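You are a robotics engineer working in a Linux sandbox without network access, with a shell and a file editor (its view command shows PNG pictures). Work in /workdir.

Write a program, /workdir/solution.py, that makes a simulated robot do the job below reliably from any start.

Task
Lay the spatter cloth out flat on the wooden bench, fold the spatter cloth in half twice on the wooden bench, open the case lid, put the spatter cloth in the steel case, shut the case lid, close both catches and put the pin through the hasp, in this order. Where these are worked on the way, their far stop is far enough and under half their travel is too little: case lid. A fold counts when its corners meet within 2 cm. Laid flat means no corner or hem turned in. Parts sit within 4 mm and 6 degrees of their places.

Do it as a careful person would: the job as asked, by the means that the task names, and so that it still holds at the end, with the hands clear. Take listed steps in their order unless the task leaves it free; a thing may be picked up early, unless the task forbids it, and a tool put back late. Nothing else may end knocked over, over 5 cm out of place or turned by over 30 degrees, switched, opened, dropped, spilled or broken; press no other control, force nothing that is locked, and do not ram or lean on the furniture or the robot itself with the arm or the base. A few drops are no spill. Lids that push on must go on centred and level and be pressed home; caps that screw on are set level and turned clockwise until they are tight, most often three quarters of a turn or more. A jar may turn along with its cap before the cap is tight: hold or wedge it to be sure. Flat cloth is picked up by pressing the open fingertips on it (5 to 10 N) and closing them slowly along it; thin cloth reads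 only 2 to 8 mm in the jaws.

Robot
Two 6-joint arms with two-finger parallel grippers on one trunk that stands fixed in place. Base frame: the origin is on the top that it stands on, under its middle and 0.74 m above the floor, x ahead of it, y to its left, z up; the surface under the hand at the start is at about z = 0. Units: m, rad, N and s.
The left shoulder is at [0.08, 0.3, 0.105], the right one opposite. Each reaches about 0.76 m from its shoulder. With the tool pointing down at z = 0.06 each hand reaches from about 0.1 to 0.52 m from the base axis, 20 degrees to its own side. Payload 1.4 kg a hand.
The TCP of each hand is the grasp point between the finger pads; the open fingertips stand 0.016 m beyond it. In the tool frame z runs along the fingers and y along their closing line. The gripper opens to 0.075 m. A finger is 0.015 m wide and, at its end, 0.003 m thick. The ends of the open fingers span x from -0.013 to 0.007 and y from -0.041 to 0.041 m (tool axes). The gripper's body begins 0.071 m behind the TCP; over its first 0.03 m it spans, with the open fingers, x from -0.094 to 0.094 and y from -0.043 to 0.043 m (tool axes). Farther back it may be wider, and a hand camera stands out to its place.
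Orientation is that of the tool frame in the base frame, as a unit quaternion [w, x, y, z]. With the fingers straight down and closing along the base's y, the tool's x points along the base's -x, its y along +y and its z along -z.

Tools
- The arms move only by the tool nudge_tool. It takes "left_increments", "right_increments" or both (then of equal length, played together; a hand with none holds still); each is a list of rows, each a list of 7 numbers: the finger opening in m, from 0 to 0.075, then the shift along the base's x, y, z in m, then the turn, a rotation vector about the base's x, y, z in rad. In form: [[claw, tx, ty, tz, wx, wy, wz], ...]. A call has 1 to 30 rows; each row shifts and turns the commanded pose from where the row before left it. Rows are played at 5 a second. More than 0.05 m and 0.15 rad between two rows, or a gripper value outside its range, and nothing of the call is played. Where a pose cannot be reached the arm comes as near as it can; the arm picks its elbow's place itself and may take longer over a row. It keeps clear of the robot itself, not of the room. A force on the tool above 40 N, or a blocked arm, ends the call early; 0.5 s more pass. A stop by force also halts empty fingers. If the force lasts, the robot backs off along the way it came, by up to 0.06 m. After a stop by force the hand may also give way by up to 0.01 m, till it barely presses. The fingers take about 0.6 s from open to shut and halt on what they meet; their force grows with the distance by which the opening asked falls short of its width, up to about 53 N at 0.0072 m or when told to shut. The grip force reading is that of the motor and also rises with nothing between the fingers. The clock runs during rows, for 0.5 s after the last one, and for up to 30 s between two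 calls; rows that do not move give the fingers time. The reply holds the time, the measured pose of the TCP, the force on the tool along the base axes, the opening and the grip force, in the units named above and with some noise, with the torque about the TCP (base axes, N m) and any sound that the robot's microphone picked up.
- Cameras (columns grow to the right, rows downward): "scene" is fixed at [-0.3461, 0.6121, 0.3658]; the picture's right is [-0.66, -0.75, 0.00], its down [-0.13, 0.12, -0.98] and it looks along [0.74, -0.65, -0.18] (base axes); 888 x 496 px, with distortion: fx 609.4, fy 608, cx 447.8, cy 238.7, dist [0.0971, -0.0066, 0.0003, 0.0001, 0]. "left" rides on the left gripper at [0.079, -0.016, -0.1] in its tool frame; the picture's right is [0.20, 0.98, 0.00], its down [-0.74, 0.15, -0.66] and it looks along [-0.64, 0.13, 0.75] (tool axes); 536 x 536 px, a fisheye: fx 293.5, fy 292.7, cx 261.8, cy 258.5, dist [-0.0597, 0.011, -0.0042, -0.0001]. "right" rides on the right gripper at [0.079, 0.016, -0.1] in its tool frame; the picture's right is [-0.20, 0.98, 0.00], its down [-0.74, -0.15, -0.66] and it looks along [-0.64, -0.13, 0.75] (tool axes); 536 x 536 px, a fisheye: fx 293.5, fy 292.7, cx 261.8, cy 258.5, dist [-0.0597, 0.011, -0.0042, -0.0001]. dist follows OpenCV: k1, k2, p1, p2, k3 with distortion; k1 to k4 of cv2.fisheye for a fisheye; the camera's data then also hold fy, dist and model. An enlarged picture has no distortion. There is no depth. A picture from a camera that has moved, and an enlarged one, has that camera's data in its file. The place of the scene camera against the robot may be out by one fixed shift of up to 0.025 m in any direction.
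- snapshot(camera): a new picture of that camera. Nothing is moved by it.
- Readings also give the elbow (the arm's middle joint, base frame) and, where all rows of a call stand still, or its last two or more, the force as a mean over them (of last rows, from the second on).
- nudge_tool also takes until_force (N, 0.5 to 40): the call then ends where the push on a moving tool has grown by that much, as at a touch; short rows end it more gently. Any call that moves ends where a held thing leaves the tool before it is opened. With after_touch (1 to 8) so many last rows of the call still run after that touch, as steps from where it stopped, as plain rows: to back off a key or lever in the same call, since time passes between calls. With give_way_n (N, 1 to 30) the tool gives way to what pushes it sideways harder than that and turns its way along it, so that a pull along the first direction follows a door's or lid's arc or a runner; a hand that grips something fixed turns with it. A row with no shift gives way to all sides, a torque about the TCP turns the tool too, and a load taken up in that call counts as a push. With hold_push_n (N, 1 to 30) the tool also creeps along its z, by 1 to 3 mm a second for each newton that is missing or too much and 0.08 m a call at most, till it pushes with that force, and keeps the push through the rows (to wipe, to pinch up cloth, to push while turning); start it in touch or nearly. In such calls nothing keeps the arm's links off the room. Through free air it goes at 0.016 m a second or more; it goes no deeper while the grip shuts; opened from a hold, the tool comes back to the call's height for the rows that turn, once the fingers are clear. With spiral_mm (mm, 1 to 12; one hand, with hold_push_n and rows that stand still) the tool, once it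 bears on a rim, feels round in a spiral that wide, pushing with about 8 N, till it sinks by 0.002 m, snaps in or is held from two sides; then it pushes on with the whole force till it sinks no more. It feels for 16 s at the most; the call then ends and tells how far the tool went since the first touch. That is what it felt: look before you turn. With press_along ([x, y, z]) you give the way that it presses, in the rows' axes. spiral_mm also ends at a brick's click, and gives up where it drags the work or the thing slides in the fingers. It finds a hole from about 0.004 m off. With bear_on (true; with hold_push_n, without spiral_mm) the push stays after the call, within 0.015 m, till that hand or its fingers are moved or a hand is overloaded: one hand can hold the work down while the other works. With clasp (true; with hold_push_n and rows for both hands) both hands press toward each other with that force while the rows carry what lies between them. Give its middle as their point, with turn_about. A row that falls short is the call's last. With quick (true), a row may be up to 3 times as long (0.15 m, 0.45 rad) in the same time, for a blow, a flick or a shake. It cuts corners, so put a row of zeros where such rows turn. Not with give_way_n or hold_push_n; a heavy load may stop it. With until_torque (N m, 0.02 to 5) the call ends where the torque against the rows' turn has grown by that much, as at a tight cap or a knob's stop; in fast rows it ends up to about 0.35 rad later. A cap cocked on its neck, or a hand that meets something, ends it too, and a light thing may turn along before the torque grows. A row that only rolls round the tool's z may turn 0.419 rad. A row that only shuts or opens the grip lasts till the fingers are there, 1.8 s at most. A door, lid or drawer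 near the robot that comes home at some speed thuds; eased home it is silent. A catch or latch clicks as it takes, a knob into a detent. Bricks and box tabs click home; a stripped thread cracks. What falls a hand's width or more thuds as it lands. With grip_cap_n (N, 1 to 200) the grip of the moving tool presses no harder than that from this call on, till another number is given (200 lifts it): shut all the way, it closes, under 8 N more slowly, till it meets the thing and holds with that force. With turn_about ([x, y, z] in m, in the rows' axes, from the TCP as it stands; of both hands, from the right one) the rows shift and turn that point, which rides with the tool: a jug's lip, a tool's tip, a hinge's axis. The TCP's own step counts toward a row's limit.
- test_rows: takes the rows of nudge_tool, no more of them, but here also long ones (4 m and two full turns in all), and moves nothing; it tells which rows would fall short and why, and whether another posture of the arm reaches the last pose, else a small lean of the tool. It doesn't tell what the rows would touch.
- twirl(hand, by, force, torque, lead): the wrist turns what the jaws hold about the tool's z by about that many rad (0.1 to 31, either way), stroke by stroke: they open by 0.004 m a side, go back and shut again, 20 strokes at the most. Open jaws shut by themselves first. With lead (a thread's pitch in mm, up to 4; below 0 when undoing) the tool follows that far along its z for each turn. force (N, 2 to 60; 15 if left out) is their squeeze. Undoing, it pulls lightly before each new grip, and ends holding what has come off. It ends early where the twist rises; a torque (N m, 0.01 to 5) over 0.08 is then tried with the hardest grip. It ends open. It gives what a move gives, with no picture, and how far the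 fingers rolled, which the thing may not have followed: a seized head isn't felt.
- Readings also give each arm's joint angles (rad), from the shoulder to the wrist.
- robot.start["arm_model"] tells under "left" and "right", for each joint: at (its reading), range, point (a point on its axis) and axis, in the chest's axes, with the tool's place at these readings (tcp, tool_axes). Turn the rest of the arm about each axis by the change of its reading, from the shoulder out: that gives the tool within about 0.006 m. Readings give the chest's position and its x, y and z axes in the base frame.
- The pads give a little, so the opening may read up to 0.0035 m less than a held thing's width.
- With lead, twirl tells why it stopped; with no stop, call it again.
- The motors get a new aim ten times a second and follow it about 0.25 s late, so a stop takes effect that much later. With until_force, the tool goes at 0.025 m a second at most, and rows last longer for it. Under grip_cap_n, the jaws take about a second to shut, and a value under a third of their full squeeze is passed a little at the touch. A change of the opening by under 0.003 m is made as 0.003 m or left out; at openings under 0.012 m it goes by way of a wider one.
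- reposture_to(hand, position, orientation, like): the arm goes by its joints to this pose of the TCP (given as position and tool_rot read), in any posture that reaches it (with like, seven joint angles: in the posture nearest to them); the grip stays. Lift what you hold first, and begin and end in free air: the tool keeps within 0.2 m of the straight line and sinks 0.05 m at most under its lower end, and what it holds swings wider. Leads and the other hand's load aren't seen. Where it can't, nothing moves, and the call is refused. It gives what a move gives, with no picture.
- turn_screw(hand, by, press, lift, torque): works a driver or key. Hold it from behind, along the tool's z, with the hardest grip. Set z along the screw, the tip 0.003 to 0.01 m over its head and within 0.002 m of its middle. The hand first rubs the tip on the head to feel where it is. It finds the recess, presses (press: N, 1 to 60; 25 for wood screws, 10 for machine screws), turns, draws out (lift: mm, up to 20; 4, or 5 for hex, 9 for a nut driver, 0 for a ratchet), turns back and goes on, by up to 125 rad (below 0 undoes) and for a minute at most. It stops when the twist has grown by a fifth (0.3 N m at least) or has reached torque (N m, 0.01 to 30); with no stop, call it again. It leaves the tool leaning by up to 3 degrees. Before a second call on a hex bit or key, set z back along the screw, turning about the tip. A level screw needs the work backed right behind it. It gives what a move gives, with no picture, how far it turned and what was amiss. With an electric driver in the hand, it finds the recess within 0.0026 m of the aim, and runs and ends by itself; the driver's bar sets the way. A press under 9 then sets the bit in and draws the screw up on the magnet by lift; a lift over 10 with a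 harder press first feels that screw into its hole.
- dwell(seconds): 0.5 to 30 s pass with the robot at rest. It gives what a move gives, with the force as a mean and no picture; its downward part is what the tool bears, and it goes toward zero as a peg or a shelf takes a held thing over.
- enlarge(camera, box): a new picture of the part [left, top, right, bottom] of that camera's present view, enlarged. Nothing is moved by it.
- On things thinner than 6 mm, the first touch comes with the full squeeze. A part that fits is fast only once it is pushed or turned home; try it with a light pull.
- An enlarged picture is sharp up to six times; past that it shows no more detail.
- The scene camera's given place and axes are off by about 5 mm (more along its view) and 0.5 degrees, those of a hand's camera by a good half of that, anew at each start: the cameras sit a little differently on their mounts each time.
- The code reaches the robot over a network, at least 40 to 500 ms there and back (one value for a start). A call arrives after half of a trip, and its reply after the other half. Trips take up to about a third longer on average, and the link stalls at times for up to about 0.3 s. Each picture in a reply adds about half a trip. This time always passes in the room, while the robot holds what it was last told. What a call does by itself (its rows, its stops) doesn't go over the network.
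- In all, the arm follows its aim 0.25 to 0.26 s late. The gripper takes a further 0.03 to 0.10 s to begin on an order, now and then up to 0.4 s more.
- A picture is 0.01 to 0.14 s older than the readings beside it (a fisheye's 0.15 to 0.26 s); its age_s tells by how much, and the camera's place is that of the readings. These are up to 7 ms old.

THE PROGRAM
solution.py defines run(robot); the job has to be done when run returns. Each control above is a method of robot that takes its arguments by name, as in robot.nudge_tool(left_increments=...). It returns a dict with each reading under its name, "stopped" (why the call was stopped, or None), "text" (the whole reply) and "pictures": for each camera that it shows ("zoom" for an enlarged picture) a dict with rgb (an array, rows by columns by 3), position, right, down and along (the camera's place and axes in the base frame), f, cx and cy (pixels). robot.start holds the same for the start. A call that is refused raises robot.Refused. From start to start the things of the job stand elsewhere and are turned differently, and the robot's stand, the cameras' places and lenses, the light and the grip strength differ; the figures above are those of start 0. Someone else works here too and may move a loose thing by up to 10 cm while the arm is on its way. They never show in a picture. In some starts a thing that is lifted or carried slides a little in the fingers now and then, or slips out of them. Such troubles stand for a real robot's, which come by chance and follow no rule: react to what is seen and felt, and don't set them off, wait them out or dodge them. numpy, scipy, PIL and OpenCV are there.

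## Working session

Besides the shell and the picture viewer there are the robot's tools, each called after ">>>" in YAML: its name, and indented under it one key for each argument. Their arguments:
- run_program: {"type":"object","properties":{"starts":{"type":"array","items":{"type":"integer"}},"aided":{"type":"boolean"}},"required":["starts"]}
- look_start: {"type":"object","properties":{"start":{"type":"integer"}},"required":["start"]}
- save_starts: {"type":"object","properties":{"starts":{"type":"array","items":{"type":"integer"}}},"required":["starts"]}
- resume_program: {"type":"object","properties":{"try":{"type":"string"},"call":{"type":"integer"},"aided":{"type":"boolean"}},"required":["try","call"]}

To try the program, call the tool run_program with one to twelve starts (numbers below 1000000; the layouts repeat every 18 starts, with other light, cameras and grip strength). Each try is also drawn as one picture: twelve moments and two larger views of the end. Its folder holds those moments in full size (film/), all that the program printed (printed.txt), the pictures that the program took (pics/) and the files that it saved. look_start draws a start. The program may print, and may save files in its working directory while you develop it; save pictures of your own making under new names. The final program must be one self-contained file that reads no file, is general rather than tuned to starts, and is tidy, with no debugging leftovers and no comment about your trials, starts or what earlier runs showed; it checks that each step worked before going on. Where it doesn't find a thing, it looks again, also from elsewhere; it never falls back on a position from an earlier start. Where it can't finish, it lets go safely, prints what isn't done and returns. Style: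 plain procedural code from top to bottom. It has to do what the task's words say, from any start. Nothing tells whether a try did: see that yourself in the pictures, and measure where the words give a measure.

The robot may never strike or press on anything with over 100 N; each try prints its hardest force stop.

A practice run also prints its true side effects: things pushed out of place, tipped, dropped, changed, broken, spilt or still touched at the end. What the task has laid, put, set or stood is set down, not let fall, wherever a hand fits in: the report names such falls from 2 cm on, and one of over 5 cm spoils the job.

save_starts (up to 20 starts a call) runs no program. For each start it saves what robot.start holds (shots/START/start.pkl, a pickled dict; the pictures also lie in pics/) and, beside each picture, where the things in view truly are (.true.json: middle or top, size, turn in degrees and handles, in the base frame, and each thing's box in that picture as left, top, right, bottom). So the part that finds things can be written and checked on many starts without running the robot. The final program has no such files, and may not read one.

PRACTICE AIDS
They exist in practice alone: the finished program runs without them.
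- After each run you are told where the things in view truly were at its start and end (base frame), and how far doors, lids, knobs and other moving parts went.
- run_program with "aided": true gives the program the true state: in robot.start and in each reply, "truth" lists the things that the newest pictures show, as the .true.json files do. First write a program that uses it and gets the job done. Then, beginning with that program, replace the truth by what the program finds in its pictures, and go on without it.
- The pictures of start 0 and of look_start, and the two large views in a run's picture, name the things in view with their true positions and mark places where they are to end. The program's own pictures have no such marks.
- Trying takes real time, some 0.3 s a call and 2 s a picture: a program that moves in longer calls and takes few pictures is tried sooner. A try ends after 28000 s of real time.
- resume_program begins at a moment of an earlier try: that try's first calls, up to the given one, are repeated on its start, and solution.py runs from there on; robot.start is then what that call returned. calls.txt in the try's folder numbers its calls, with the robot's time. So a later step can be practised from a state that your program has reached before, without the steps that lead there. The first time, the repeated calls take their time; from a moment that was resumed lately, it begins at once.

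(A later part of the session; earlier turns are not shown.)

```bash
cd /workdir; cat src/f_flat.py; python3 dev/f3.py 42 43 44 45
```

```text
# ---------------------------------------------------------------- sliding the cloth on the bench

LANE = -0.33  # the middle line of the free bench, in the bench's frame


def out_from_robot(x):
    """The case frame's x for a place so far ahead of the robot."""
    return x - S.bench[0]


def away():
    return level(S.bench[2])


def plan_stroke(hand, start, end, shun=(0, 0, 0), other=False):
    """How the shut fingertips best slide from start to end, the hand leaning away from the direction `shun`.

    Returns the cost, the joint readings above the start, and those along the way."""
    share = np.array([0, 0, 0.33, 0.67, 1, 1])
    points = start + share[:, None] * (end - start) + np.array([HOVER, 0, 0, 0, 0, HOVER])[:, None] * UP
    best = np.zeros(5)
    for spread in (1, 0.4, 0.15):
        tries = best + np.linspace(0, spread, 150)[:, None] ** 0.5 * S.random.normal(size=(150, 5)) * [0.5, 0.3, 0.35, 0.2, 1.2]
        lean, swing = (tries[:, [k]] + tries[:, [k + 1]] * (share - 0.5) for k in (0, 2))
        R = hand_axes(heading(points - arm_base(hand)), lean) @ turn(0, swing) @ turn(2, tries[:, 4:])
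        q = joints_at(hand, points, R)
        cost = 2 + 2 * R[..., 2, 2] - 0.7 * R[..., 2] @ shun + 0.25 * (R[..., 0] @ unit(end - start)) ** 2
        cost = cost.mean(1) + strain(hand, q, 0, other=other).max(1) + 0.01 * tries[:, 4] ** 2
        best, path = tries[np.argmin(cost)], q[np.argmin(cost)]
    return SimpleNamespace(hand=hand, cost=cost.min(), above=path[0], whole=path, path=path[1:-1], start=start, end=end)


def set_on(stroke, push, from_outside=0.0):
    """Press the shut fingertips on the start of a stroke, coming in low from `from_outside` ahead of it."""
    hand, ahead = stroke.hand, from_outside * unit(stroke.end - stroke.start)
    R = true_tool(hand, stroke.above, S.errors[hand])[1]
    hover(hand, stroke.start + ahead, R, 0)
    bench = 0
    if from_outside:
        bear_down({hand: stroke.start + ahead}, 3)
        bench = min(tip_pose(hand)[0][2], 0.007)
        ease([hand], bench + 0.012, 0.002)
    bear_down({hand: stroke.start + bench * UP}, push)


def slide(strokes, push):
    """Run the strokes, and go on by what the soft arms have stayed behind."""
    pressing = dict(hold_push_n=push, press_along=[0, 0, -1])
    if not follow({s.hand: through(s.path, 6) for s in strokes}, 0.012, **pressing):
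        lags = {s.hand: (s.end - tip_pose(s.hand)[0]) * [1, 1, 0] for s in strokes}
        play({hand: [[0, *unit(lag) * np.clip(size(lag) - 0.01, 0, 0.04) / 4, 0, 0, 0]] * 4 for hand, lag in lags.items()}, **pressing)


def lift_off(hands):
    shift(hands, 0.09 * UP, 0.04)


def drag(moves, from_outside=0.0):
    """Press the cloth and slide it, with both hands at once if they can. moves: for each hand, start and end."""
    strokes, other = {}, False
    for hand in ("left", "right", "left") if len(moves) > 1 else moves:
        strokes[hand] = plan_stroke(hand, *moves[hand], other=other)
        other = strokes[hand].whole
    turns = [list(strokes.values())]
    if max(stroke.cost for stroke in turns[0]) > 3:
        turns = [[min((plan_stroke(hand, *move) for hand in SIDE), key=lambda stroke: stroke.cost)] for move in moves.values()]
    for strokes in turns:
        note("drag", *(x for s in strokes for x in (s.hand, s.cost, in_bench(s.start), in_bench(s.end))))  # dev
        if max(stroke.cost for stroke in strokes) <= 3:
            if len(strokes) == 1:
                park(OTHER[strokes[0].hand])
            for stroke in strokes[::-1]:
                set_on(stroke, 6, from_outside)
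            slide(strokes, 6)
            lift_off([stroke.hand for stroke in strokes])


def turn_cloth(middle, to, angle, push=5):
    """Press the open fingertips on the middle of the cloth, and turn it as they slide it to another place."""
    share = np.linspace(0, 1, 25)
    points = middle + share[:, None] * (to - middle)
    R = hand_axes(heading(middle - arm_base("right")) + np.linspace(-0.8, 0.8, 9)[:, None] + (share - 0.5) * angle)
    paths = joints_at("right", points, R)
    costs = strain("right", paths, OPEN).max(1) + 0.01 * abs(paths[..., 5]).max(1)
    note("turn", angle, costs.min())  # dev
    if not costs.min() < 3:
        return drag({"right": (middle, to)})
    hover("right", middle + 0.02 * UP, R[np.argmin(costs), 0], OPEN)
    bear_down({"right": middle + 0.003 * UP}, push)
    follow({"right": paths[np.argmin(costs)]}, 0.012, hold_push_n=push, press_along=[0, 0, -1])
    lift_off(["right"])


def near_edge(hand):
    """The bench frame's x from which on a hand can pinch a corner at its side of the lane."""
    for x in out_from_robot(np.arange(0.15, 0.26, 0.01)):
        point = grip_place(hand, at_bench(x, LANE + SIDE[hand] * CLOTH / 2), S.bench[2])
        if stance(hand, point, S.bench[2], BITE + GAP, other=False)[1] < 0.15:
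            break
    return x


def push_back(corners):
    """Slide corners that lie too near the robot away from it. True if there were any."""
    short = {hand: S.near[hand] - in_bench(corner)[0] for hand, corner in corners.items()}
    if max(short.values()) < 0.01:
        return False
    starts = {hand: corner * [1, 1, 0] + 0.062 * away() + 0.03 * SIDE[hand] * np.cross(away(), UP)
              for hand, corner in corners.items() if short[hand] > -0.01}
    drag({hand: (start, start + (max(short.values()) + 0.012) * away()) for hand, start in starts.items()})
    return True


# ---------------------------------------------------------------- taking a hem and laying it down

INSET = 0.018  # from a corner to the grip, along the hem
BITE, GAP = 0.038, 0.012  # from the hem to the finger on the cloth, and to the finger on the bench
TUCK = 0.031  # how far the hem springs out from the fingertips when they open
HANG = 0.273  # how far the cloth hangs below them


def grip_place(hand, corner, way):
    """Where a hand pinches a corner, closing along the heading `way` into the cloth."""
    return corner * [1, 1, 0] + (BITE - GAP) / 2 * level(way) + INSET * level(way - SIDE[hand] * np.pi / 2)


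def is_bare(view, point):
    spots = square(point, 0.01)[None]
    return sample(view, wooden(view) * unhidden(view), spots).mean() > 0.7


def take_corners(ends, tilt):
    """Pinch two corners, each across its own hem as far as the arms allow. True if both are held."""
    square_on = heading(into_cloth({hand: end["point"] for hand, end in ends.items()}))
    for share in (1, 0.6, 0.3, 0):
        ways = {hand: square_on + share * wrap(heading(end["inward"]) + SIDE[hand] * np.pi / 4 - square_on)
                for hand, end in ends.items()}
        points = {hand: grip_place(hand, end["point"], ways[hand]) for hand, end in ends.items()}
        axes, cost = stances(points, ways, BITE + GAP, tilt)
        if cost < 2:
            break
    note("take", cost, share, wrap(ways["left"] - square_on), wrap(ways["right"] - square_on))  # dev
    if cost > 4:
        return False
    for hand in ("right", "left"):
        hover(hand, points[hand], axes[hand], BITE + GAP)
    for hand, end in ends.items():
        view = look(hand)
        seen = corner_near(view, end["point"], end["inward"])
        if seen is not None:
            points[hand] = grip_place(hand, seen[0], ways[hand])
        elif is_bare(view, end["point"] + 0.03 * end["inward"]):
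            return False
    if not pinch(points):
        let_go(SIDE)
        return False
    for hand in SIDE:
        turn_held([hand], S.bench[2] - ways[hand])
    return True


def hang(x):
    """Lift the held hem over the lane and draw it taut. Returns the places at x on the bench for the hands."""
    span = min(size(between_hands()), 0.26) - 0.01
    places = abreast(max(x, out_from_robot(0.31)), LANE, HANG + 0.03, span)
    carry({hand: [(tip_pose(hand)[0] + place) / 2 + 0.04 * UP, place] for hand, place in places.items()}, step=0.025)
    if all(map(holds, SIDE)):
        span = stretch(0.266) - 0.004
    scene()  # dev
    return abreast(x, LANE, 0, span)


def draw(places, way, path, within=0.002, **options):
    """Take the hands through steps (ahead, height) from their places on the bench, and settle them at the last."""
    routes = {hand: [place + ahead * way + z * UP for ahead, z in path] for hand, place in places.items()}
    carry(routes, **options)
    settle({hand: route[-1] for hand, route in routes.items()}, within)


def lay_sheet():
    """Hang the cloth by its held hem and lay it down toward the robot."""
    reach = out_from_robot(0.45 + 0.2 * max(S.bench[1] - 0.095, 0))
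    places = hang(min(LEAFLET_X - 0.015, S.near["right"] + CLOTH, reach))
    draw(places, -away(), [(-0.02, HANG + 0.01)], 0.006)
    draw(places, -away(), [(-0.01, HANG - 0.016), (0.03, HANG - 0.04), (0.13, HANG - 0.11), (0.21, 0.072), (HANG, RELEASE)])
    let_go(SIDE)


def lay_lower_half():
    """Hang the cloth by its held hem and lay its lower half down away from the robot. Returns the start's places."""
    places = hang(min(out_from_robot(0.27), LEAFLET_X - 0.19))
    draw(places, away(), [(-0.018, HANG + 0.014)], 0.004, step=0.012)
    path = [(0.016, HANG - 0.014), (0.055, 0.235), (0.125, 0.18), (0.2, 0.1), (0.145, 0.092)]
    draw(places, away(), path, 0.006)
    return places


def swap_hems():
    """Lay the held cloth down so that its other hem lies nearest."""
    draw(lay_lower_half(), away(), [(0.1, 0.065), (0.085, RELEASE)], 0.006)
    let_go(SIDE)


# ---------------------------------------------------------------- laying the cloth flat

def near_ends(corners, mask):
    """The cloth's near left and near right corner; where none is seen, the rim's outermost point there."""
    rim, options = rim_of(mask), {}
    for hand, side in SIDE.items():
        inward = level(S.bench[2] - side * np.pi / 4)
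        outermost = dict(point=rim[np.argmin(rim @ inward)], inward=inward, doubt=4.5, rough=1, seen=False)
        options[hand] = [dict(end, cost=end["doubt"] + (end["point"] - outermost["point"]) @ inward / 0.03 - 2 * end["inward"] @ inward)
                         for end in [outermost] + [dict(corner, seen=True) for corner in corners] if end["inward"] @ inward > 0.35]
    pairs = [(left, right) for left in options["left"] for right in options["right"]]
    return dict(zip(SIDE, min(pairs, key=lambda pair: pair[0]["cost"] + pair[1]["cost"] + 9 * (
        pair[0]["inward"] @ pair[1]["inward"] < -0.7) + 20 * (size(pair[0]["point"] - pair[1]["point"]) < 0.09))))


def hems_between(corners, mask):
    """How doubtful it is that a whole hem lies straight between two corners, and these; the surest first."""
    hems, rim = [], rim_of(mask)
    for pair in itertools.permutations(corners, 2):
        ends = {hand: corner["point"] for hand, corner in zip(SIDE, pair)}
        way = into_cloth(ends)
        askew = [wrap(heading(corner["inward"]) - heading(way) + side * np.pi / 4) for corner, side in zip(pair, (1, -1))]
        short, bulge = CLOTH - size(ends["right"] - ends["left"]), -((rim - ends["left"]) @ way).min()
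        hems.append((pair[0]["doubt"] + pair[1]["doubt"] + abs(np.array(askew)).sum() / 0.3 + max(short / 0.03, -short / 0.008)
                     + bulge / 0.015, ends))
    return sorted(hems, key=lambda hem: hem[0])


def best_hem(corners, mask, just_laid, hangs):
    """By how much the cloth must turn for the hem that is best to take to face the robot; None if none is seen.

    The more `hangs` have been in vain since the last turn, the sooner it is a side hem."""
    options = []
    for doubt, ends in hems_between(corners, mask):
        angle = wrap(S.bench[2] - heading(into_cloth(ends)))
        note("hem", doubt, angle, *map(truth_of, ends.values())) if doubt < 18 else 0  # dev
        if doubt < 14:
            options.append((doubt + min(2.5, 6.5 - 2 * hangs) * abs(np.sin(angle)) + (0.5 if just_laid else -1.5) * np.cos(angle), angle))
    return min(options)[1] if options else None


def pull_out(ends):
    """Draw the two near corners toward the robot and apart."""
    moves = {}
    for hand, end in ends.items():
        start = end["point"] * [1, 1, 0] + (0.014 if end["seen"] and end["rough"] > 0.05 else 0.021) * end["inward"]
        x = in_bench(start)[0]
        x = min(x, np.clip(x - 0.035, S.near[hand] + 0.015, S.near["right"] + 0.035))
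        moves[hand] = start, at_bench(x, LANE + SIDE[hand] * 0.131), end["inward"]
    drag(moves, 0.03)


def is_flat(mask):
    """True if an outline is that of the whole cloth, out to each corner."""
    corners = outer_corners(mask)
    sides, diagonals = size(corners - np.roll(corners, 1, 0)), size(corners[:2] - corners[2:])
    note("flat?", spread_of(mask), sides, diagonals)  # dev
    return spread_of(mask) > 0.955 and sides.min() > 0.925 * CLOTH and diagonals.min() > 0.945 * np.sqrt(2) * CLOTH


def lane_middle():
    return at_bench(out_from_robot(0.315), LANE)


def turn_heap(views, mask):
    """Turn the heap so that a corner of it points to the near left or the near right. Returns a new survey."""
    corners = sure_corners(views)
    aim = S.bench[2] + np.pi / 4 - (heading(corners[0]["inward"]) if corners else 0)
    to_turn = 1.7 + wrap(aim - 1.7, np.pi / 2)
    for _ in range(3):
        if to_turn < 0.55:
            break
        turn_cloth(middle_of(mask), lane_middle(), min(1.15 * to_turn, 2.3))
        before, (views, mask) = mask, survey(lane_middle())
        to_turn -= turn_between(before, mask)
        state("turned"); note("to_turn", to_turn)  # dev
    return views, mask


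def take_near_corners(views, mask):
    """Draw out the two corners that lie nearest and pinch them. Returns if both are held, and if they lay clean."""
    pulls, missed, tilts = 0, False, [0, 0, 0.05, -0.03, 0.05]
    while tilts and not is_flat(mask):
        ends = near_ends(sure_corners(views), mask)
        span = size(ends["left"]["point"] - ends["right"]["point"])
        note("ends", span, *(x for e in ends.values() for x in (truth_of(e["point"]), e["doubt"], e["rough"])))  # dev
        clean = span > 0.27 and max(end["rough"] for end in ends.values()) < 0.07
        unsure = span < 0.25 or not all(end["seen"] for end in ends.values())
        if missed or not clean and pulls < 1 + (span < 0.285) + unsure:
            pull_out(ends)
            pulls, missed = pulls + 1, False
        else:
            tilt = tilts.pop(0)
            if len(tilts) < 2 or not push_back({hand: end["point"] for hand, end in ends.items()}):
                missed = not take_corners(ends, tilt)
                if not missed:
                    return True, clean
        views, mask = survey(middle_of(mask))
        state("near")  # dev
    return False, False


def lay_flat():
    """Hang the cloth by two corners and lay it down, till it lies flat. Returns a survey of it."""
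    lays, hangs, turns = 0, 0, 0
    for attempt in range(14):
        views, mask = survey(lane_middle())
        state("flat")  # dev
        if is_flat(mask):
            return views, mask
        angle = best_hem(sure_corners(views), mask, lays > 0, hangs) if attempt else None
        if angle is None and spread_of(mask) < 0.42 and not attempt % 4:
            views, mask = turn_heap(views, mask)
        elif angle is not None and 0.55 < abs(angle) < 2.5 and turns < 3:
            turn_cloth(middle_of(mask), lane_middle(), np.clip(2 * angle, -2.3, 2.3))
            lays, hangs, turns = 0, 0, turns + 1
            continue
        turns, swap = 0, lays > 0 if angle is None else abs(angle) >= 2.5
        with another_try():
            held, clean = take_near_corners(views, mask)
            swap = lays > 1 or swap and not clean
            note("SWAP" if swap else "LAY", held, clean)  # dev
            if held:
                swap_hems() if swap else lay_sheet()
                lays, hangs = 0 if swap else lays + 1, hangs + 1
    raise Failed("the cloth does not lie flat")
42/109 | l in 22 off -0.6 z  1.1 ln  0.2 x-1 w 2.6 g  42 miss  -2 sum 184       | r in 20 off  9.9 z  2.1 ln -0.0 x-1 w 2.6 g  75 miss -15 sum 180      
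42/111 | l in 18 off -1.0 z  5.5 ln  0.3 x-1 w 2.4 g  43 miss   8 sum 191       | r in 26 off  4.4 z -0.1 ln -0.1 x-1 w 2.0 g  55 miss   1 sum 183      
42/115 | l in 27 off 18.4 z -0.2 ln  0.3 x-1 w 2.3 g  45 miss   6 sum 184       | r in 23 off  7.6 z -0.5 ln -0.1 x-1 w 2.3 g  71 miss  -4 sum 169      
42/115 | l in 27 off  0.8 z -0.1 ln  0.3 x-1 w 2.3 g  42 miss   6 sum 191       | r in 20 off  7.3 z -0.8 ln -0.1 x-1 w 2.3 g  74 miss  -8 sum 161      
42/115 | l in 27 off  2.9 z -0.4 ln  0.3 x-1 w 2.3 g  49 miss  10 sum 176       | r in 25 off  3.5 z -0.8 ln -0.1 x-1 w 2.3 g  51 miss   2 sum 181      
42/116 | l in 24 off  0.6 z  1.2 ln  0.1 x-1 w 2.3 g  43 miss  10 sum 204       | r in 19 off  8.2 z  1.2 ln  0.0 x-1 w 2.3 g  75 miss  -6 sum 170      
42/120 | l in 22 off  2.0 z  4.7 ln  0.3 x-1 w 2.2 g  38 miss  -3 sum 211       | r in 27 off  8.6 z -3.0 ln -0.1 x-1 w 2.5 g  85 miss  -2 sum 155      
42/16  | l in 22 off  0.8 z  1.7 ln  0.1 x-1 w 2.3 g  39 miss   6 sum 189       | r in 19 off  5.4 z  3.3 ln  0.0 x-1 w 1.8 g  81 miss -33 sum 207      
42/16  | l in 22 off  1.1 z  1.3 ln  0.1 x-1 w 2.6 g  40 miss  -2 sum 201       | r in 19 off  3.9 z  4.2 ln -0.0 x-1 w 2.6 g  55 miss  -1 sum 185      
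42/6   | l in 22 off -1.4 z  2.0 ln  0.2 x-1 w 2.3 g  39 miss   2 sum 205       | r in 21 off  5.9 z -0.3 ln -0.1 x-1 w 2.3 g  75 miss   5 sum 170      
42/6   | l in 19 off -2.2 z  2.0 ln  0.2 x-1 w 2.6 g  41 miss   5 sum 202       | r in 24 off  5.5 z -0.8 ln -0.1 x-1 w 2.6 g  76 miss   0 sum 161      
42/6   | l in 21 off -3.6 z  2.0 ln  0.2 x-1 w 2.3 g  38 miss   0 sum 208       | r in 23 off  3.3 z -0.3 ln -0.1 x-1 w 2.3 g  48 miss  17 sum 188      
43/0   | l in 22 off  0.5 z -0.6 ln  0.2 x-1 w 2.2 g  39 miss  11 sum 180       | r in 20 off -1.3 z  2.1 ln -0.0 x-1 w 2.2 g  41 miss  16 sum 190      
43/0   | l in 25 off -0.1 z -0.6 ln  0.1 x-1 w 2.6 g  40 miss  11 sum 209 =>  7 | r in 19 off  5.8 z  1.9 ln -0.1 x-1 w 2.1 g  70 miss  13 sum 191 => 59
43/10  | l in 25 off  3.8 z  2.0 ln  0.3 x-1 w 2.1 g  71 miss -19 sum 184       | r in 20 off  1.9 z  0.8 ln -0.1 x-1 w 2.4 g  52 miss  10 sum 194      
43/10  | l in 21 off -2.9 z  1.8 ln  0.3 x-1 w 2.5 g  37 miss   6 sum 201 => 11 | r in 20 off  4.0 z  0.7 ln -0.1 x-1 w 1.8 g  60 miss   0 sum 185 => 47
43/108 | l in 25 off  2.0 z  1.8 ln  0.2 x-1 w 2.3 g  40 miss   6 sum 208 =>  6 | r in 15 off  2.7 z  3.4 ln -0.0 x-1 w 2.3 g  43 miss  -4 sum 192 =>  5
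43/109 | l in 24 off  0.7 z  0.9 ln  0.1 x-1 w 2.0 g  40 miss  -1 sum 205 =>  5 | r in 25 off  3.4 z  2.2 ln  0.0 x-1 w 2.3 g  52 miss   2 sum 195 =>  6
43/115 | l in 27 off  9.0 z -0.8 ln  0.4 x-1 w 2.3 g  44 miss   2 sum 211 =>  5 | r in 20 off  2.0 z -0.3 ln -0.1 x-1 w 2.3 g  56 miss   8 sum 191 =>  7
43/116 | l in 21 off  0.5 z  1.5 ln  0.1 x-1 w 2.1 g  43 miss  11 sum 181 =>  3 | r in 21 off -0.5 z  1.1 ln  0.0 x-1 w 2.3 g  48 miss   4 sum 192 =>  8
43/120 | l in 19 off -2.2 z  3.5 ln  0.3 x-1 w 2.2 g  44 miss   5 sum 175       | r in 26 off  1.1 z -2.3 ln -0.1 x-1 w 2.2 g  54 miss  11 sum 193      
43/120 | l in 24 off  2.1 z  3.1 ln  0.3 x-1 w 2.2 g  38 miss   5 sum 193 => 13 | r in 20 off  2.8 z -2.2 ln -0.0 x-1 w 2.2 g  68 miss  -4 sum 181 => 14
43/121 | l in 22 off  2.2 z  2.7 ln  0.2 x-1 w 2.2 g  45 miss  -4 sum 195 =>  4 | r in 29 off  0.4 z  2.2 ln -0.1 x-1 w 2.2 g  51 miss   6 sum 199 =>  5
43/16  | l in 21 off  2.0 z  1.2 ln  0.1 x-1 w 2.7 g  78 miss -12 sum 175       | r in 19 off -0.7 z  3.0 ln  0.0 x-1 w 2.5 g  48 miss   6 sum 190      
43/16  | l in 26 off -1.2 z  1.4 ln  0.0 x-1 w 2.5 g  42 miss  -9 sum 175 =>  7 | r in 18 off -1.8 z  2.9 ln  0.1 x-1 w 2.7 g  45 miss   3 sum 197 =>  4
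43/4   | l in 31 off -1.0 z  1.0 ln  0.2 x-1 w 2.3 g  46 miss   6 sum 195 =>  4 | r in 19 off  1.5 z  0.5 ln -0.1 x-1 w 2.5 g  45 miss  10 sum 188 =>  5
43/6   | l in 21 off -1.1 z  2.5 ln  0.2 x-1 w 2.3 g  39 miss   5 sum 205 =>  5 | r in 24 off  1.9 z -1.1 ln -0.0 x-1 w 1.7 g  55 miss  17 sum 189 => 12
43/7   | l in 27 off 19.9 z  0.2 ln  0.3 x-1 w 2.0 g  60 miss -12 sum 174       | r in 20 off  0.9 z  1.2 ln -0.1 x-1 w 2.3 g  46 miss  -1 sum 180      
43/7   | l in 24 off 18.1 z  0.2 ln  0.3 x-1 w 2.3 g  44 miss  10 sum 198 =>  6 | r in 23 off -0.6 z  1.5 ln -0.1 x-1 w 2.3 g  55 miss   4 sum 184 =>  9
44/0   | l in 26 off -1.5 z  0.4 ln  0.2 x-1 w 2.2 g  38 miss  20 sum 180       | r in 22 off  2.3 z  2.3 ln -0.0 x-1 w 2.1 g  47 miss   9 sum 195      
44/0   | l in 26 off  3.2 z -0.3 ln  0.2 x-1 w 2.6 g  37 miss  11 sum 198       | r in 20 off  0.9 z  2.4 ln -0.1 x-1 w 2.7 g  65 miss  -7 sum 169      
44/0   | l in 25 off  3.2 z -0.2 ln  0.2 x-1 w 1.9 g  39 miss   8 sum 205 =>  3 | r in 20 off -2.0 z  2.1 ln -0.1 x-1 w 2.2 g  46 miss  11 sum 197 =>  5
44/10  | l in 25 off  0.5 z  1.5 ln  0.3 x-1 w 2.5 g  43 miss  -0 sum 198 =>  2 | r in 24 off  2.1 z  1.2 ln -0.1 x-1 w 2.5 g  52 miss   6 sum 193 =>  8
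44/108 | l in 20 off  3.4 z  2.4 ln  0.2 x-1 w 2.0 g  40 miss  -3 sum 201 =>  2 | r in 17 off  3.2 z  3.2 ln -0.0 x-1 w 2.0 g  51 miss   3 sum 195 =>  3
44/109 | l in 20 off  8.5 z  0.3 ln  0.2 x-1 w 1.7 g  25 miss -14 sum 225       | r in 22 off  2.0 z  2.7 ln -0.0 x-1 w 2.3 g  51 miss   7 sum 183      
44/109 | l in 25 off  0.5 z  0.7 ln  0.1 x-1 w 2.3 g  41 miss   8 sum 180       | r in 18 off  2.5 z  3.0 ln -0.0 x-1 w 2.6 g  51 miss   9 sum 174      
44/110 | l in 22 off  4.0 z -1.1 ln  0.2 x-1 w 2.1 g  42 miss   5 sum 195 =>  7 | r in 20 off  2.2 z  2.6 ln -0.1 x-1 w 2.5 g  43 miss   1 sum 193 =>  7
44/111 | l in 15 off  2.8 z  4.7 ln  0.3 x-1 w 2.4 g  51 miss  -9 sum 161       | r in 21 off  2.5 z -0.1 ln -0.0 x-1 w 2.4 g  50 miss  -3 sum 187      
44/115 | l in 29 off  2.1 z -0.1 ln  0.3 x-1 w 2.3 g  41 miss  12 sum 200       | r in 23 off  4.3 z -0.7 ln -0.1 x-1 w 2.3 g  70 miss -12 sum 188      
44/115 | l in 27 off  1.6 z  0.3 ln  0.3 x-1 w 2.5 g  43 miss   2 sum 174       | r in 21 off -0.2 z -0.9 ln -0.1 x-1 w 2.3 g  57 miss   8 sum 184      
44/115 | l in 25 off  4.2 z -0.3 ln  0.3 x-1 w 2.3 g  42 miss   7 sum 205 =>  2 | r in 24 off -1.4 z -0.8 ln -0.0 x-1 w 2.3 g  54 miss  10 sum 186 =>  8
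44/116 | l in 17 off  0.3 z  1.9 ln  0.0 x-1 w 2.5 g  43 miss  12 sum 190 =>  5 | r in 24 off  2.1 z  1.6 ln  0.1 x-1 w 2.3 g  51 miss   4 sum 191 =>  9
44/4   | l in 29 off  0.8 z  0.8 ln  0.3 x-1 w 2.3 g  42 miss   7 sum 190       | r in 20 off  7.3 z  0.1 ln -0.1 x-1 w 2.1 g  46 miss -30 sum 183      
44/4   | l in 29 off  0.2 z  0.2 ln  0.3 x-1 w 2.1 g  39 miss   6 sum 207 =>  5 | r in 21 off  3.9 z  0.3 ln -0.0 x-1 w 2.3 g  44 miss   5 sum 184 =>  5
44/6   | l in 22 off -1.1 z  2.1 ln  0.2 x-1 w 2.6 g  37 miss   5 sum 191       | r in 21 off  1.0 z -0.6 ln -0.0 x-1 w 2.6 g  42 miss  27 sum 183      
44/6   | l in 21 off -0.2 z  2.1 ln  0.2 x-1 w 2.6 g  44 miss  12 sum 190 =>  7 | r in 24 off  2.9 z -0.7 ln -0.1 x-1 w 2.3 g  55 miss  19 sum 187 => 10
44/7   | l in 22 off  5.3 z  0.5 ln  0.3 x-1 w 1.6 g  20 miss  -9 sum 235       | r in 18 off  2.0 z  1.1 ln -0.0 x-1 w 2.0 g  75 miss -18 sum 180      
44/7   | l in 20 off 21.0 z  0.3 ln  0.4 x-1 w 2.0 g  49 miss -30 sum 211       | r in 21 off -1.1 z  1.1 ln -0.1 x-1 w 2.3 g  47 miss  -1 sum 185      
44/7   | l in 22 off  0.3 z  0.7 ln  0.3 x-1 w 2.3 g  45 miss   6 sum 182 =>  4 | r in 19 off -2.9 z  1.3 ln -0.1 x-1 w 2.3 g  49 miss   2 sum 188 =>  5
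45/0   | l in 23 off -0.8 z -0.1 ln  0.2 x-1 w 2.6 g  40 miss  19 sum 186 =>  9 | r in 22 off  3.5 z  2.3 ln -0.0 x-1 w 2.4 g  52 miss  16 sum 196 => 11
45/10  | l in 28 off  1.5 z  1.9 ln  0.3 x-1 w 2.2 g  45 miss   5 sum 207 =>  3 | r in 25 off  0.2 z  0.9 ln -0.1 x-1 w 2.4 g  45 miss   8 sum 187 =>  7
45/108 | l in 23 off  2.0 z  2.1 ln  0.2 x-1 w 2.3 g  42 miss   5 sum 206 =>  4 | r in 21 off  2.6 z  3.4 ln -0.0 x-1 w 2.3 g  45 miss   1 sum 187 =>  5
45/109 | l in 20 off  3.0 z  0.6 ln  0.1 x-1 w 2.6 g  42 miss   2 sum 209 => 10 | r in 22 off  1.4 z  2.2 ln  0.0 x-1 w 2.6 g  47 miss   0 sum 182 =>  6
45/115 | l in 27 off 22.7 z  0.2 ln  0.4 x-1 w 2.3 g  48 miss   3 sum 199 => 12 | r in 22 off  2.4 z -0.5 ln -0.1 x-1 w 2.1 g  51 miss   3 sum 195 => 22
45/121 | l in 23 off  4.0 z  2.2 ln  0.2 x-1 w 2.5 g  46 miss   6 sum 200 =>  4 | r in 25 off  1.5 z  2.3 ln -0.1 x-1 w 2.2 g  45 miss   9 sum 187 =>  9
45/16  | l in 26 off  1.7 z  2.3 ln  0.1 x-1 w 2.2 g  40 miss   3 sum 206 =>  5 | r in 23 off  3.8 z  3.2 ln -0.0 x-1 w 2.3 g  46 miss   3 sum 194 => 19
45/6   | l in 23 off -0.9 z  2.5 ln  0.1 x-1 w 2.3 g  42 miss  12 sum 164       | r in 24 off  3.4 z -0.9 ln -0.1 x-1 w 1.7 g  60 miss  11 sum 188      
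45/6   | l in 22 off  2.1 z  2.4 ln  0.2 x-1 w 2.3 g  43 miss  12 sum 175       | r in 24 off  3.1 z -0.8 ln -0.0 x-1 w 2.0 g  53 miss  21 sum 184      
45/6   | l in 22 off  1.4 z  2.4 ln  0.2 x-1 w 2.0 g  37 miss  12 sum 203 => 11 | r in 24 off  2.9 z -0.8 ln -0.1 x-1 w 2.3 g  55 miss  13 sum 193 => 14
45/7   | l in 26 off 22.0 z  0.3 ln  0.4 x-1 w 2.3 g  46 miss   6 sum 203 => 18 | r in 22 off  4.2 z  1.4 ln -0.1 x-1 w 1.6 g  59 miss  -1 sum 196 => 36
```

```bash
cd /workdir; cat /tmp/k3.py | head -40; python3 /tmp/k3.py 045 109 16; python3 /tmp/k3.py 044 10 108 110 116 4 | head -80
```

```text
import re,sys,numpy as np
run=sys.argv[1]
for s in sys.argv[2:]:
    on=False; print('==',s,end=' '); ids=None
    for l in open(f'/workdir/runs/{run}_start{s}/log.txt'):
        if 'KIND' in l: print(l.split('KIND')[1].strip(),end=' ')
        if 'UNFOLD' in l: break
        if '] closed' in l: print('cl',l.split()[-1],end='; ')
        m=re.search(r'STATE (\w+) \S+ (\S+) (\[\[.*\]\])',l)
        if m and m[1]=='fold1': 
            c=np.array(eval(m[3]))*1000; L=np.argsort(-c[:,1]); l_,r_=L[:2],L[2:]; l_=l_[np.argsort(c[l_,2])]; r_=r_[np.argsort(c[r_,2])]; ids=[r_[1],r_[0],l_[0],l_[1]]; on=True
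            Tr,Br,Bl,Tl=c[ids]; print('strip',(Tl-Bl)[:2].round(),(Tr-Br)[:2].round(),end=' ')
        elif m and on:
            c=(np.array(eval(m[3]))*1000)[ids]; Tr,Br,Bl,Tl=c
            if np.linalg.norm(Bl-Br)>100 and m[1] in('gathered','over','closed','tent') or m[1].startswith('pull') and m[1]!='pulled': print(f'{m[1][:6]} {303-np.linalg.norm((Bl-Br)[:2]):.0f}/{303-np.linalg.norm((Tl-Tr)[:2]):.0f}',end='; ')
            elif m[1] not in ('before','near','pinned','rubbing','pulled'):
                print(f'\n  {m[1]:8s} {np.linalg.norm(c[:,None]-c,axis=2).max():3.0f} ',' '.join('%d,%d,z%d'%(*(p[:2]-c.mean(0)[:2]).round(),p[2]) for p in c),end='')
    print()
== 109 [] 0.016 strip [ 9. -4.] [ 4. -5.] gather 16/14; pull60 72/72; over 72/72; closed 82/77; cl 0.0036; tent 152/147; 
  hang      27  7,-12,z45 -6,-8,z40 -7,5,z40 7,14,z48
  draped    16  8,-7,z1 -5,2,z1 -5,2,z3 2,3,z6
  fold2     16  8,-7,z1 -5,2,z1 -5,2,z3 2,2,z6
  round     16  8,-7,z1 -5,2,z1 -5,2,z3 2,2,z6
  closed    17  9,-7,z1 -5,3,z1 -5,2,z3 1,2,z6cl 0.004; 
  hang      35  14,-17,z24 -8,-7,z17 -4,9,z20 -2,15,z24
  draped    21  12,-7,z1 -8,3,z2 -2,1,z3 -2,3,z6
  again     21  11,-7,z1 -7,3,z2 -3,1,z3 -2,3,z6
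  packet    21  11,-7,z1 -7,3,z2 -3,1,z3 -2,3,z6
  round     21  11,-7,z1 -7,3,z2 -3,1,z3 -2,3,z6
  closed    21  11,-7,z1 -7,4,z2 -3,1,z3 -2,3,z6cl 0.004; 
  hang      46  4,-24,z23 -3,-3,z18 -2,13,z20 2,15,z48
  draped    19  8,-10,z5 -4,0,z5 -4,4,z6 0,6,z10
  stowed    19  8,-10,z5 -4,0,z5 -4,4,z6 0,6,z10
== 16 [] 0.007 strip [5. 0.] [16. -8.] gather 27/19; pull60 77/73; over 77/73; closed 89/83; cl 0.0038; tent 156/150; 
  hang      37  4,-14,z45 -8,-14,z47 -2,8,z44 6,20,z51
  draped    10  4,-4,z1 -5,1,z2 -1,1,z3 3,2,z6
  fold2     10  4,-4,z1 -5,1,z2 -1,1,z3 3,1,z6
  round     10  4,-4,z1 -5,1,z2 -1,1,z3 3,1,z6
  closed    11  4,-4,z1 -5,2,z2 -1,1,z3 3,1,z6cl 0.0038; 
  hang      26  8,-9,z22 -6,-11,z19 2,7,z19 -4,14,z19
  draped    19  9,-9,z1 -5,1,z1 -1,3,z4 -3,5,z7
  again     19  9,-9,z1 -5,1,z1 -1,3,z4 -3,5,z7
  packet    19  9,-9,z1 -5,1,z1 -1,3,z4 -3,5,z7
  round     19  9,-9,z1 -5,1,z1 -1,3,z4 -3,5,z7
  closed    19  9,-8,z1 -5,2,z1 -1,2,z4 -3,4,z7cl 0.0035; 
  hang      36  4,-14,z21 -4,-8,z19 2,10,z19 -2,12,z45
  draped    37  7,2,z5 1,7,z6 3,12,z8 -11,-22,z11
  stowed    37  7,2,z5 1,8,z6 3,12,z8 -11,-22,z11
== 10 strip [ 1. -1.] [ 5. -6.] 0.06 0.47 gather 17/13; pull15 30/27; pull30 44/40; pull45 50/47; pull60 58/55; over 57/55; closed 79/75; cl 0.0036; tent 149/145; 
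  hang      34  2,-19,z44 -5,-6,z46 1,10,z42 3,15,z48
  draped    15  5,-8,z1 -4,-2,z2 0,4,z3 -1,6,z6
  low       14  7,-5,z1 -3,0,z2 -1,3,z4 -2,3,z8
  comb      13  6,-6,z1 -3,0,z2 -1,2,z3 -2,2,z7
  fold2     12  6,-6,z1 -3,0,z2 -1,4,z3 -1,2,z7
  funnelled  12  6,-6,z1 -3,0,z2 -1,4,z3 -1,2,z7
  funnelled  13  8,-2,z1 -5,0,z2 -3,0,z3 0,2,z11
  after     12  6,-6,z1 -3,2,z1 -2,3,z2 0,2,z6
  ironed    12  5,-6,z1 -3,2,z1 -2,3,z3 0,2,z6
== 108 strip [0. 0.] [-1. -3.] 0.045 0.47 gather 15/12; pull15 27/24; pull30 38/34; pull45 42/40; over 42/40; closed 71/70; cl 0.0038; tent 141/138; 
  hang      26  4,-14,z46 -4,-10,z41 0,10,z41 0,12,z45
  draped    19  4,-11,z1 -2,0,z1 0,5,z2 -2,6,z5
  low       16  6,-9,z1 -2,1,z1 0,3,z3 -4,4,z5
  comb      14  5,-8,z1 -2,1,z1 0,3,z3 -2,4,z5
  fold2     14  5,-8,z1 -2,1,z1 0,3,z3 -2,3,z5
  round     14  5,-8,z1 -2,1,z1 -1,3,z3 -2,3,z5
  regrip    11  4,-5,z1 0,5,z1 0,2,z4 -3,-3,z6cl 0.0038; 
  hang     104  7,-44,z20 4,-28,z15 11,20,z34 -23,52,z45
  draped   122  33,-4,z1 28,7,z1 27,-1,z6 -89,-1,z10
  again    123  34,-3,z1 28,9,z1 28,-1,z4 -90,-4,z11
  funnelled 110  29,-8,z0 25,4,z1 24,-5,z2 -79,9,z11
  funnelled 109  28,-9,z0 25,3,z1 24,-6,z2 -78,13,z10
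  after    118  29,-5,z1 30,10,z1 28,-4,z4 -87,-1,z13
  ironed   116  27,-4,z1 29,9,z4 28,-5,z4 -85,-1,z20
== 110 strip [6. 2.] [ 6. -4.] 0.045 0.55 gather 21/15; pull15 35/29; pull30 46/40; pull45 55/51; over 55/51; closed 80/76; cl 0.0044; tent 155/149; 
  hang      29  8,-8,z44 -6,-8,z44 -6,-2,z41 4,18,z46
  draped    16  8,-7,z1 -6,0,z1 -2,2,z2 0,4,z9
  side      15  7,-5,z1 -7,1,z1 -1,2,z2 1,3,z8
  low       15  6,-4,z1 -8,2,z1 0,1,z1 2,2,z8
  fold2     14  6,-4,z1 -7,2,z1 -1,1,z1 2,2,z8
  round     14  6,-4,z1 -7,2,z1 -1,1,z1 2,2,z8
  regrip    16  6,-5,z1 -8,2,z1 0,0,z1 2,2,z9cl 0.0198; 
  hang      26  9,-9,z22 -4,-9,z26 0,4,z25 -4,13,z24
  draped    12  6,-1,z1 -5,0,z2 0,0,z2 -2,1,z10
  again     12  6,-1,z1 -5,0,z2 0,0,z2 -2,1,z10
  ironed    12  6,-2,z1 -6,1,z2 0,0,z2 -2,1,z10
  funnelled  12  6,-2,z1 -6,1,z2 0,0,z2 -2,1,z10
  funnelled  14  8,-1,z1 -6,0,z2 -2,0,z3 0,1,z13
  after     13  6,-2,z1 -6,2,z2 -1,0,z2 0,1,z9
== 116 strip [ 4. -2.] [ 3. -8.] 0.06 0.55 gather 22/17; pull15 33/28; pull30 47/42; pull45 55/49; pull60 59/54; over 58/54; closed 83/78; cl 0.0038; tent 148/143; 
  hang      25  6,-11,z39 -6,-6,z40 -5,2,z35 5,14,z41
  draped    16  6,-7,z1 -4,-3,z2 -2,4,z3 0,6,z9
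  comb      14  6,-5,z1 -4,-2,z2 -2,4,z3 0,4,z10
  side      14  6,-4,z1 -4,-2,z2 -2,4,z3 -1,4,z10
  fold2     14  6,-4,z1 -4,-2,z2 -2,4,z3 0,4,z11
  round     14  6,-4,z1 -4,-2,z2 -2,4,z3 0,4,z11
  regrip    13  7,-4,z1 -3,-2,z2 -2,4,z3 -1,0,z10cl 0.0042; 
  hang      55  7,-28,z23 -2,-8,z27 2,12,z25 -8,24,z26
  draped    16  6,-2,z1 -3,-1,z2 3,2,z2 -6,2,z10
  again     16  6,-2,z1 -3,-1,z2 3,2,z2 -6,2,z10
  ironed    16  6,-3,z1 -4,-1,z2 4,1,z2 -6,2,z11
  funnelled  16  6,-3,z1 -4,-1,z2 4,1,z2 -6,2,z11
  funnelled  17  6,-4,z1 -2,0,z2 3,1,z2 -7,4,z8
  after     16  5,-5,z1 -2,0,z2 2,1,z2 -4,3,z11
== 4 strip [4. 2.] [5. 0.] 0.03 0.55 gather 13/12; pull15 25/26; pull30 41/42; over 41/42; closed 46/75; cl 0.0034; tent 103/135; 
  hang      46  -3,-24,z43 -3,-10,z24 0,14,z18 6,18,z42
  draped    61  12,-35,z1 -4,11,z1 -8,22,z3 0,1,z4
  comb      57  12,-32,z1 -5,12,z1 -9,22,z3 3,-2,z4
  side      54  16,-28,z1 -8,12,z1 -10,19,z3 4,-2,z3
  fold2     54  16,-28,z1 -8,12,z1 -12,19,z3 4,-2,z4
  ironed    54  12,-30,z1 -7,13,z1 -9,20,z3 5,-4,z4
  funnelled  54  12,-30,z1 -7,13,z1 -9,20,z3 5,-4,z4
  funnelled  47  17,-21,z1 -12,7,z1 -17,12,z1 12,3,z21
  after     72  15,-15,z1 -4,20,z1 -5,25,z16 -5,-29,z54
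```

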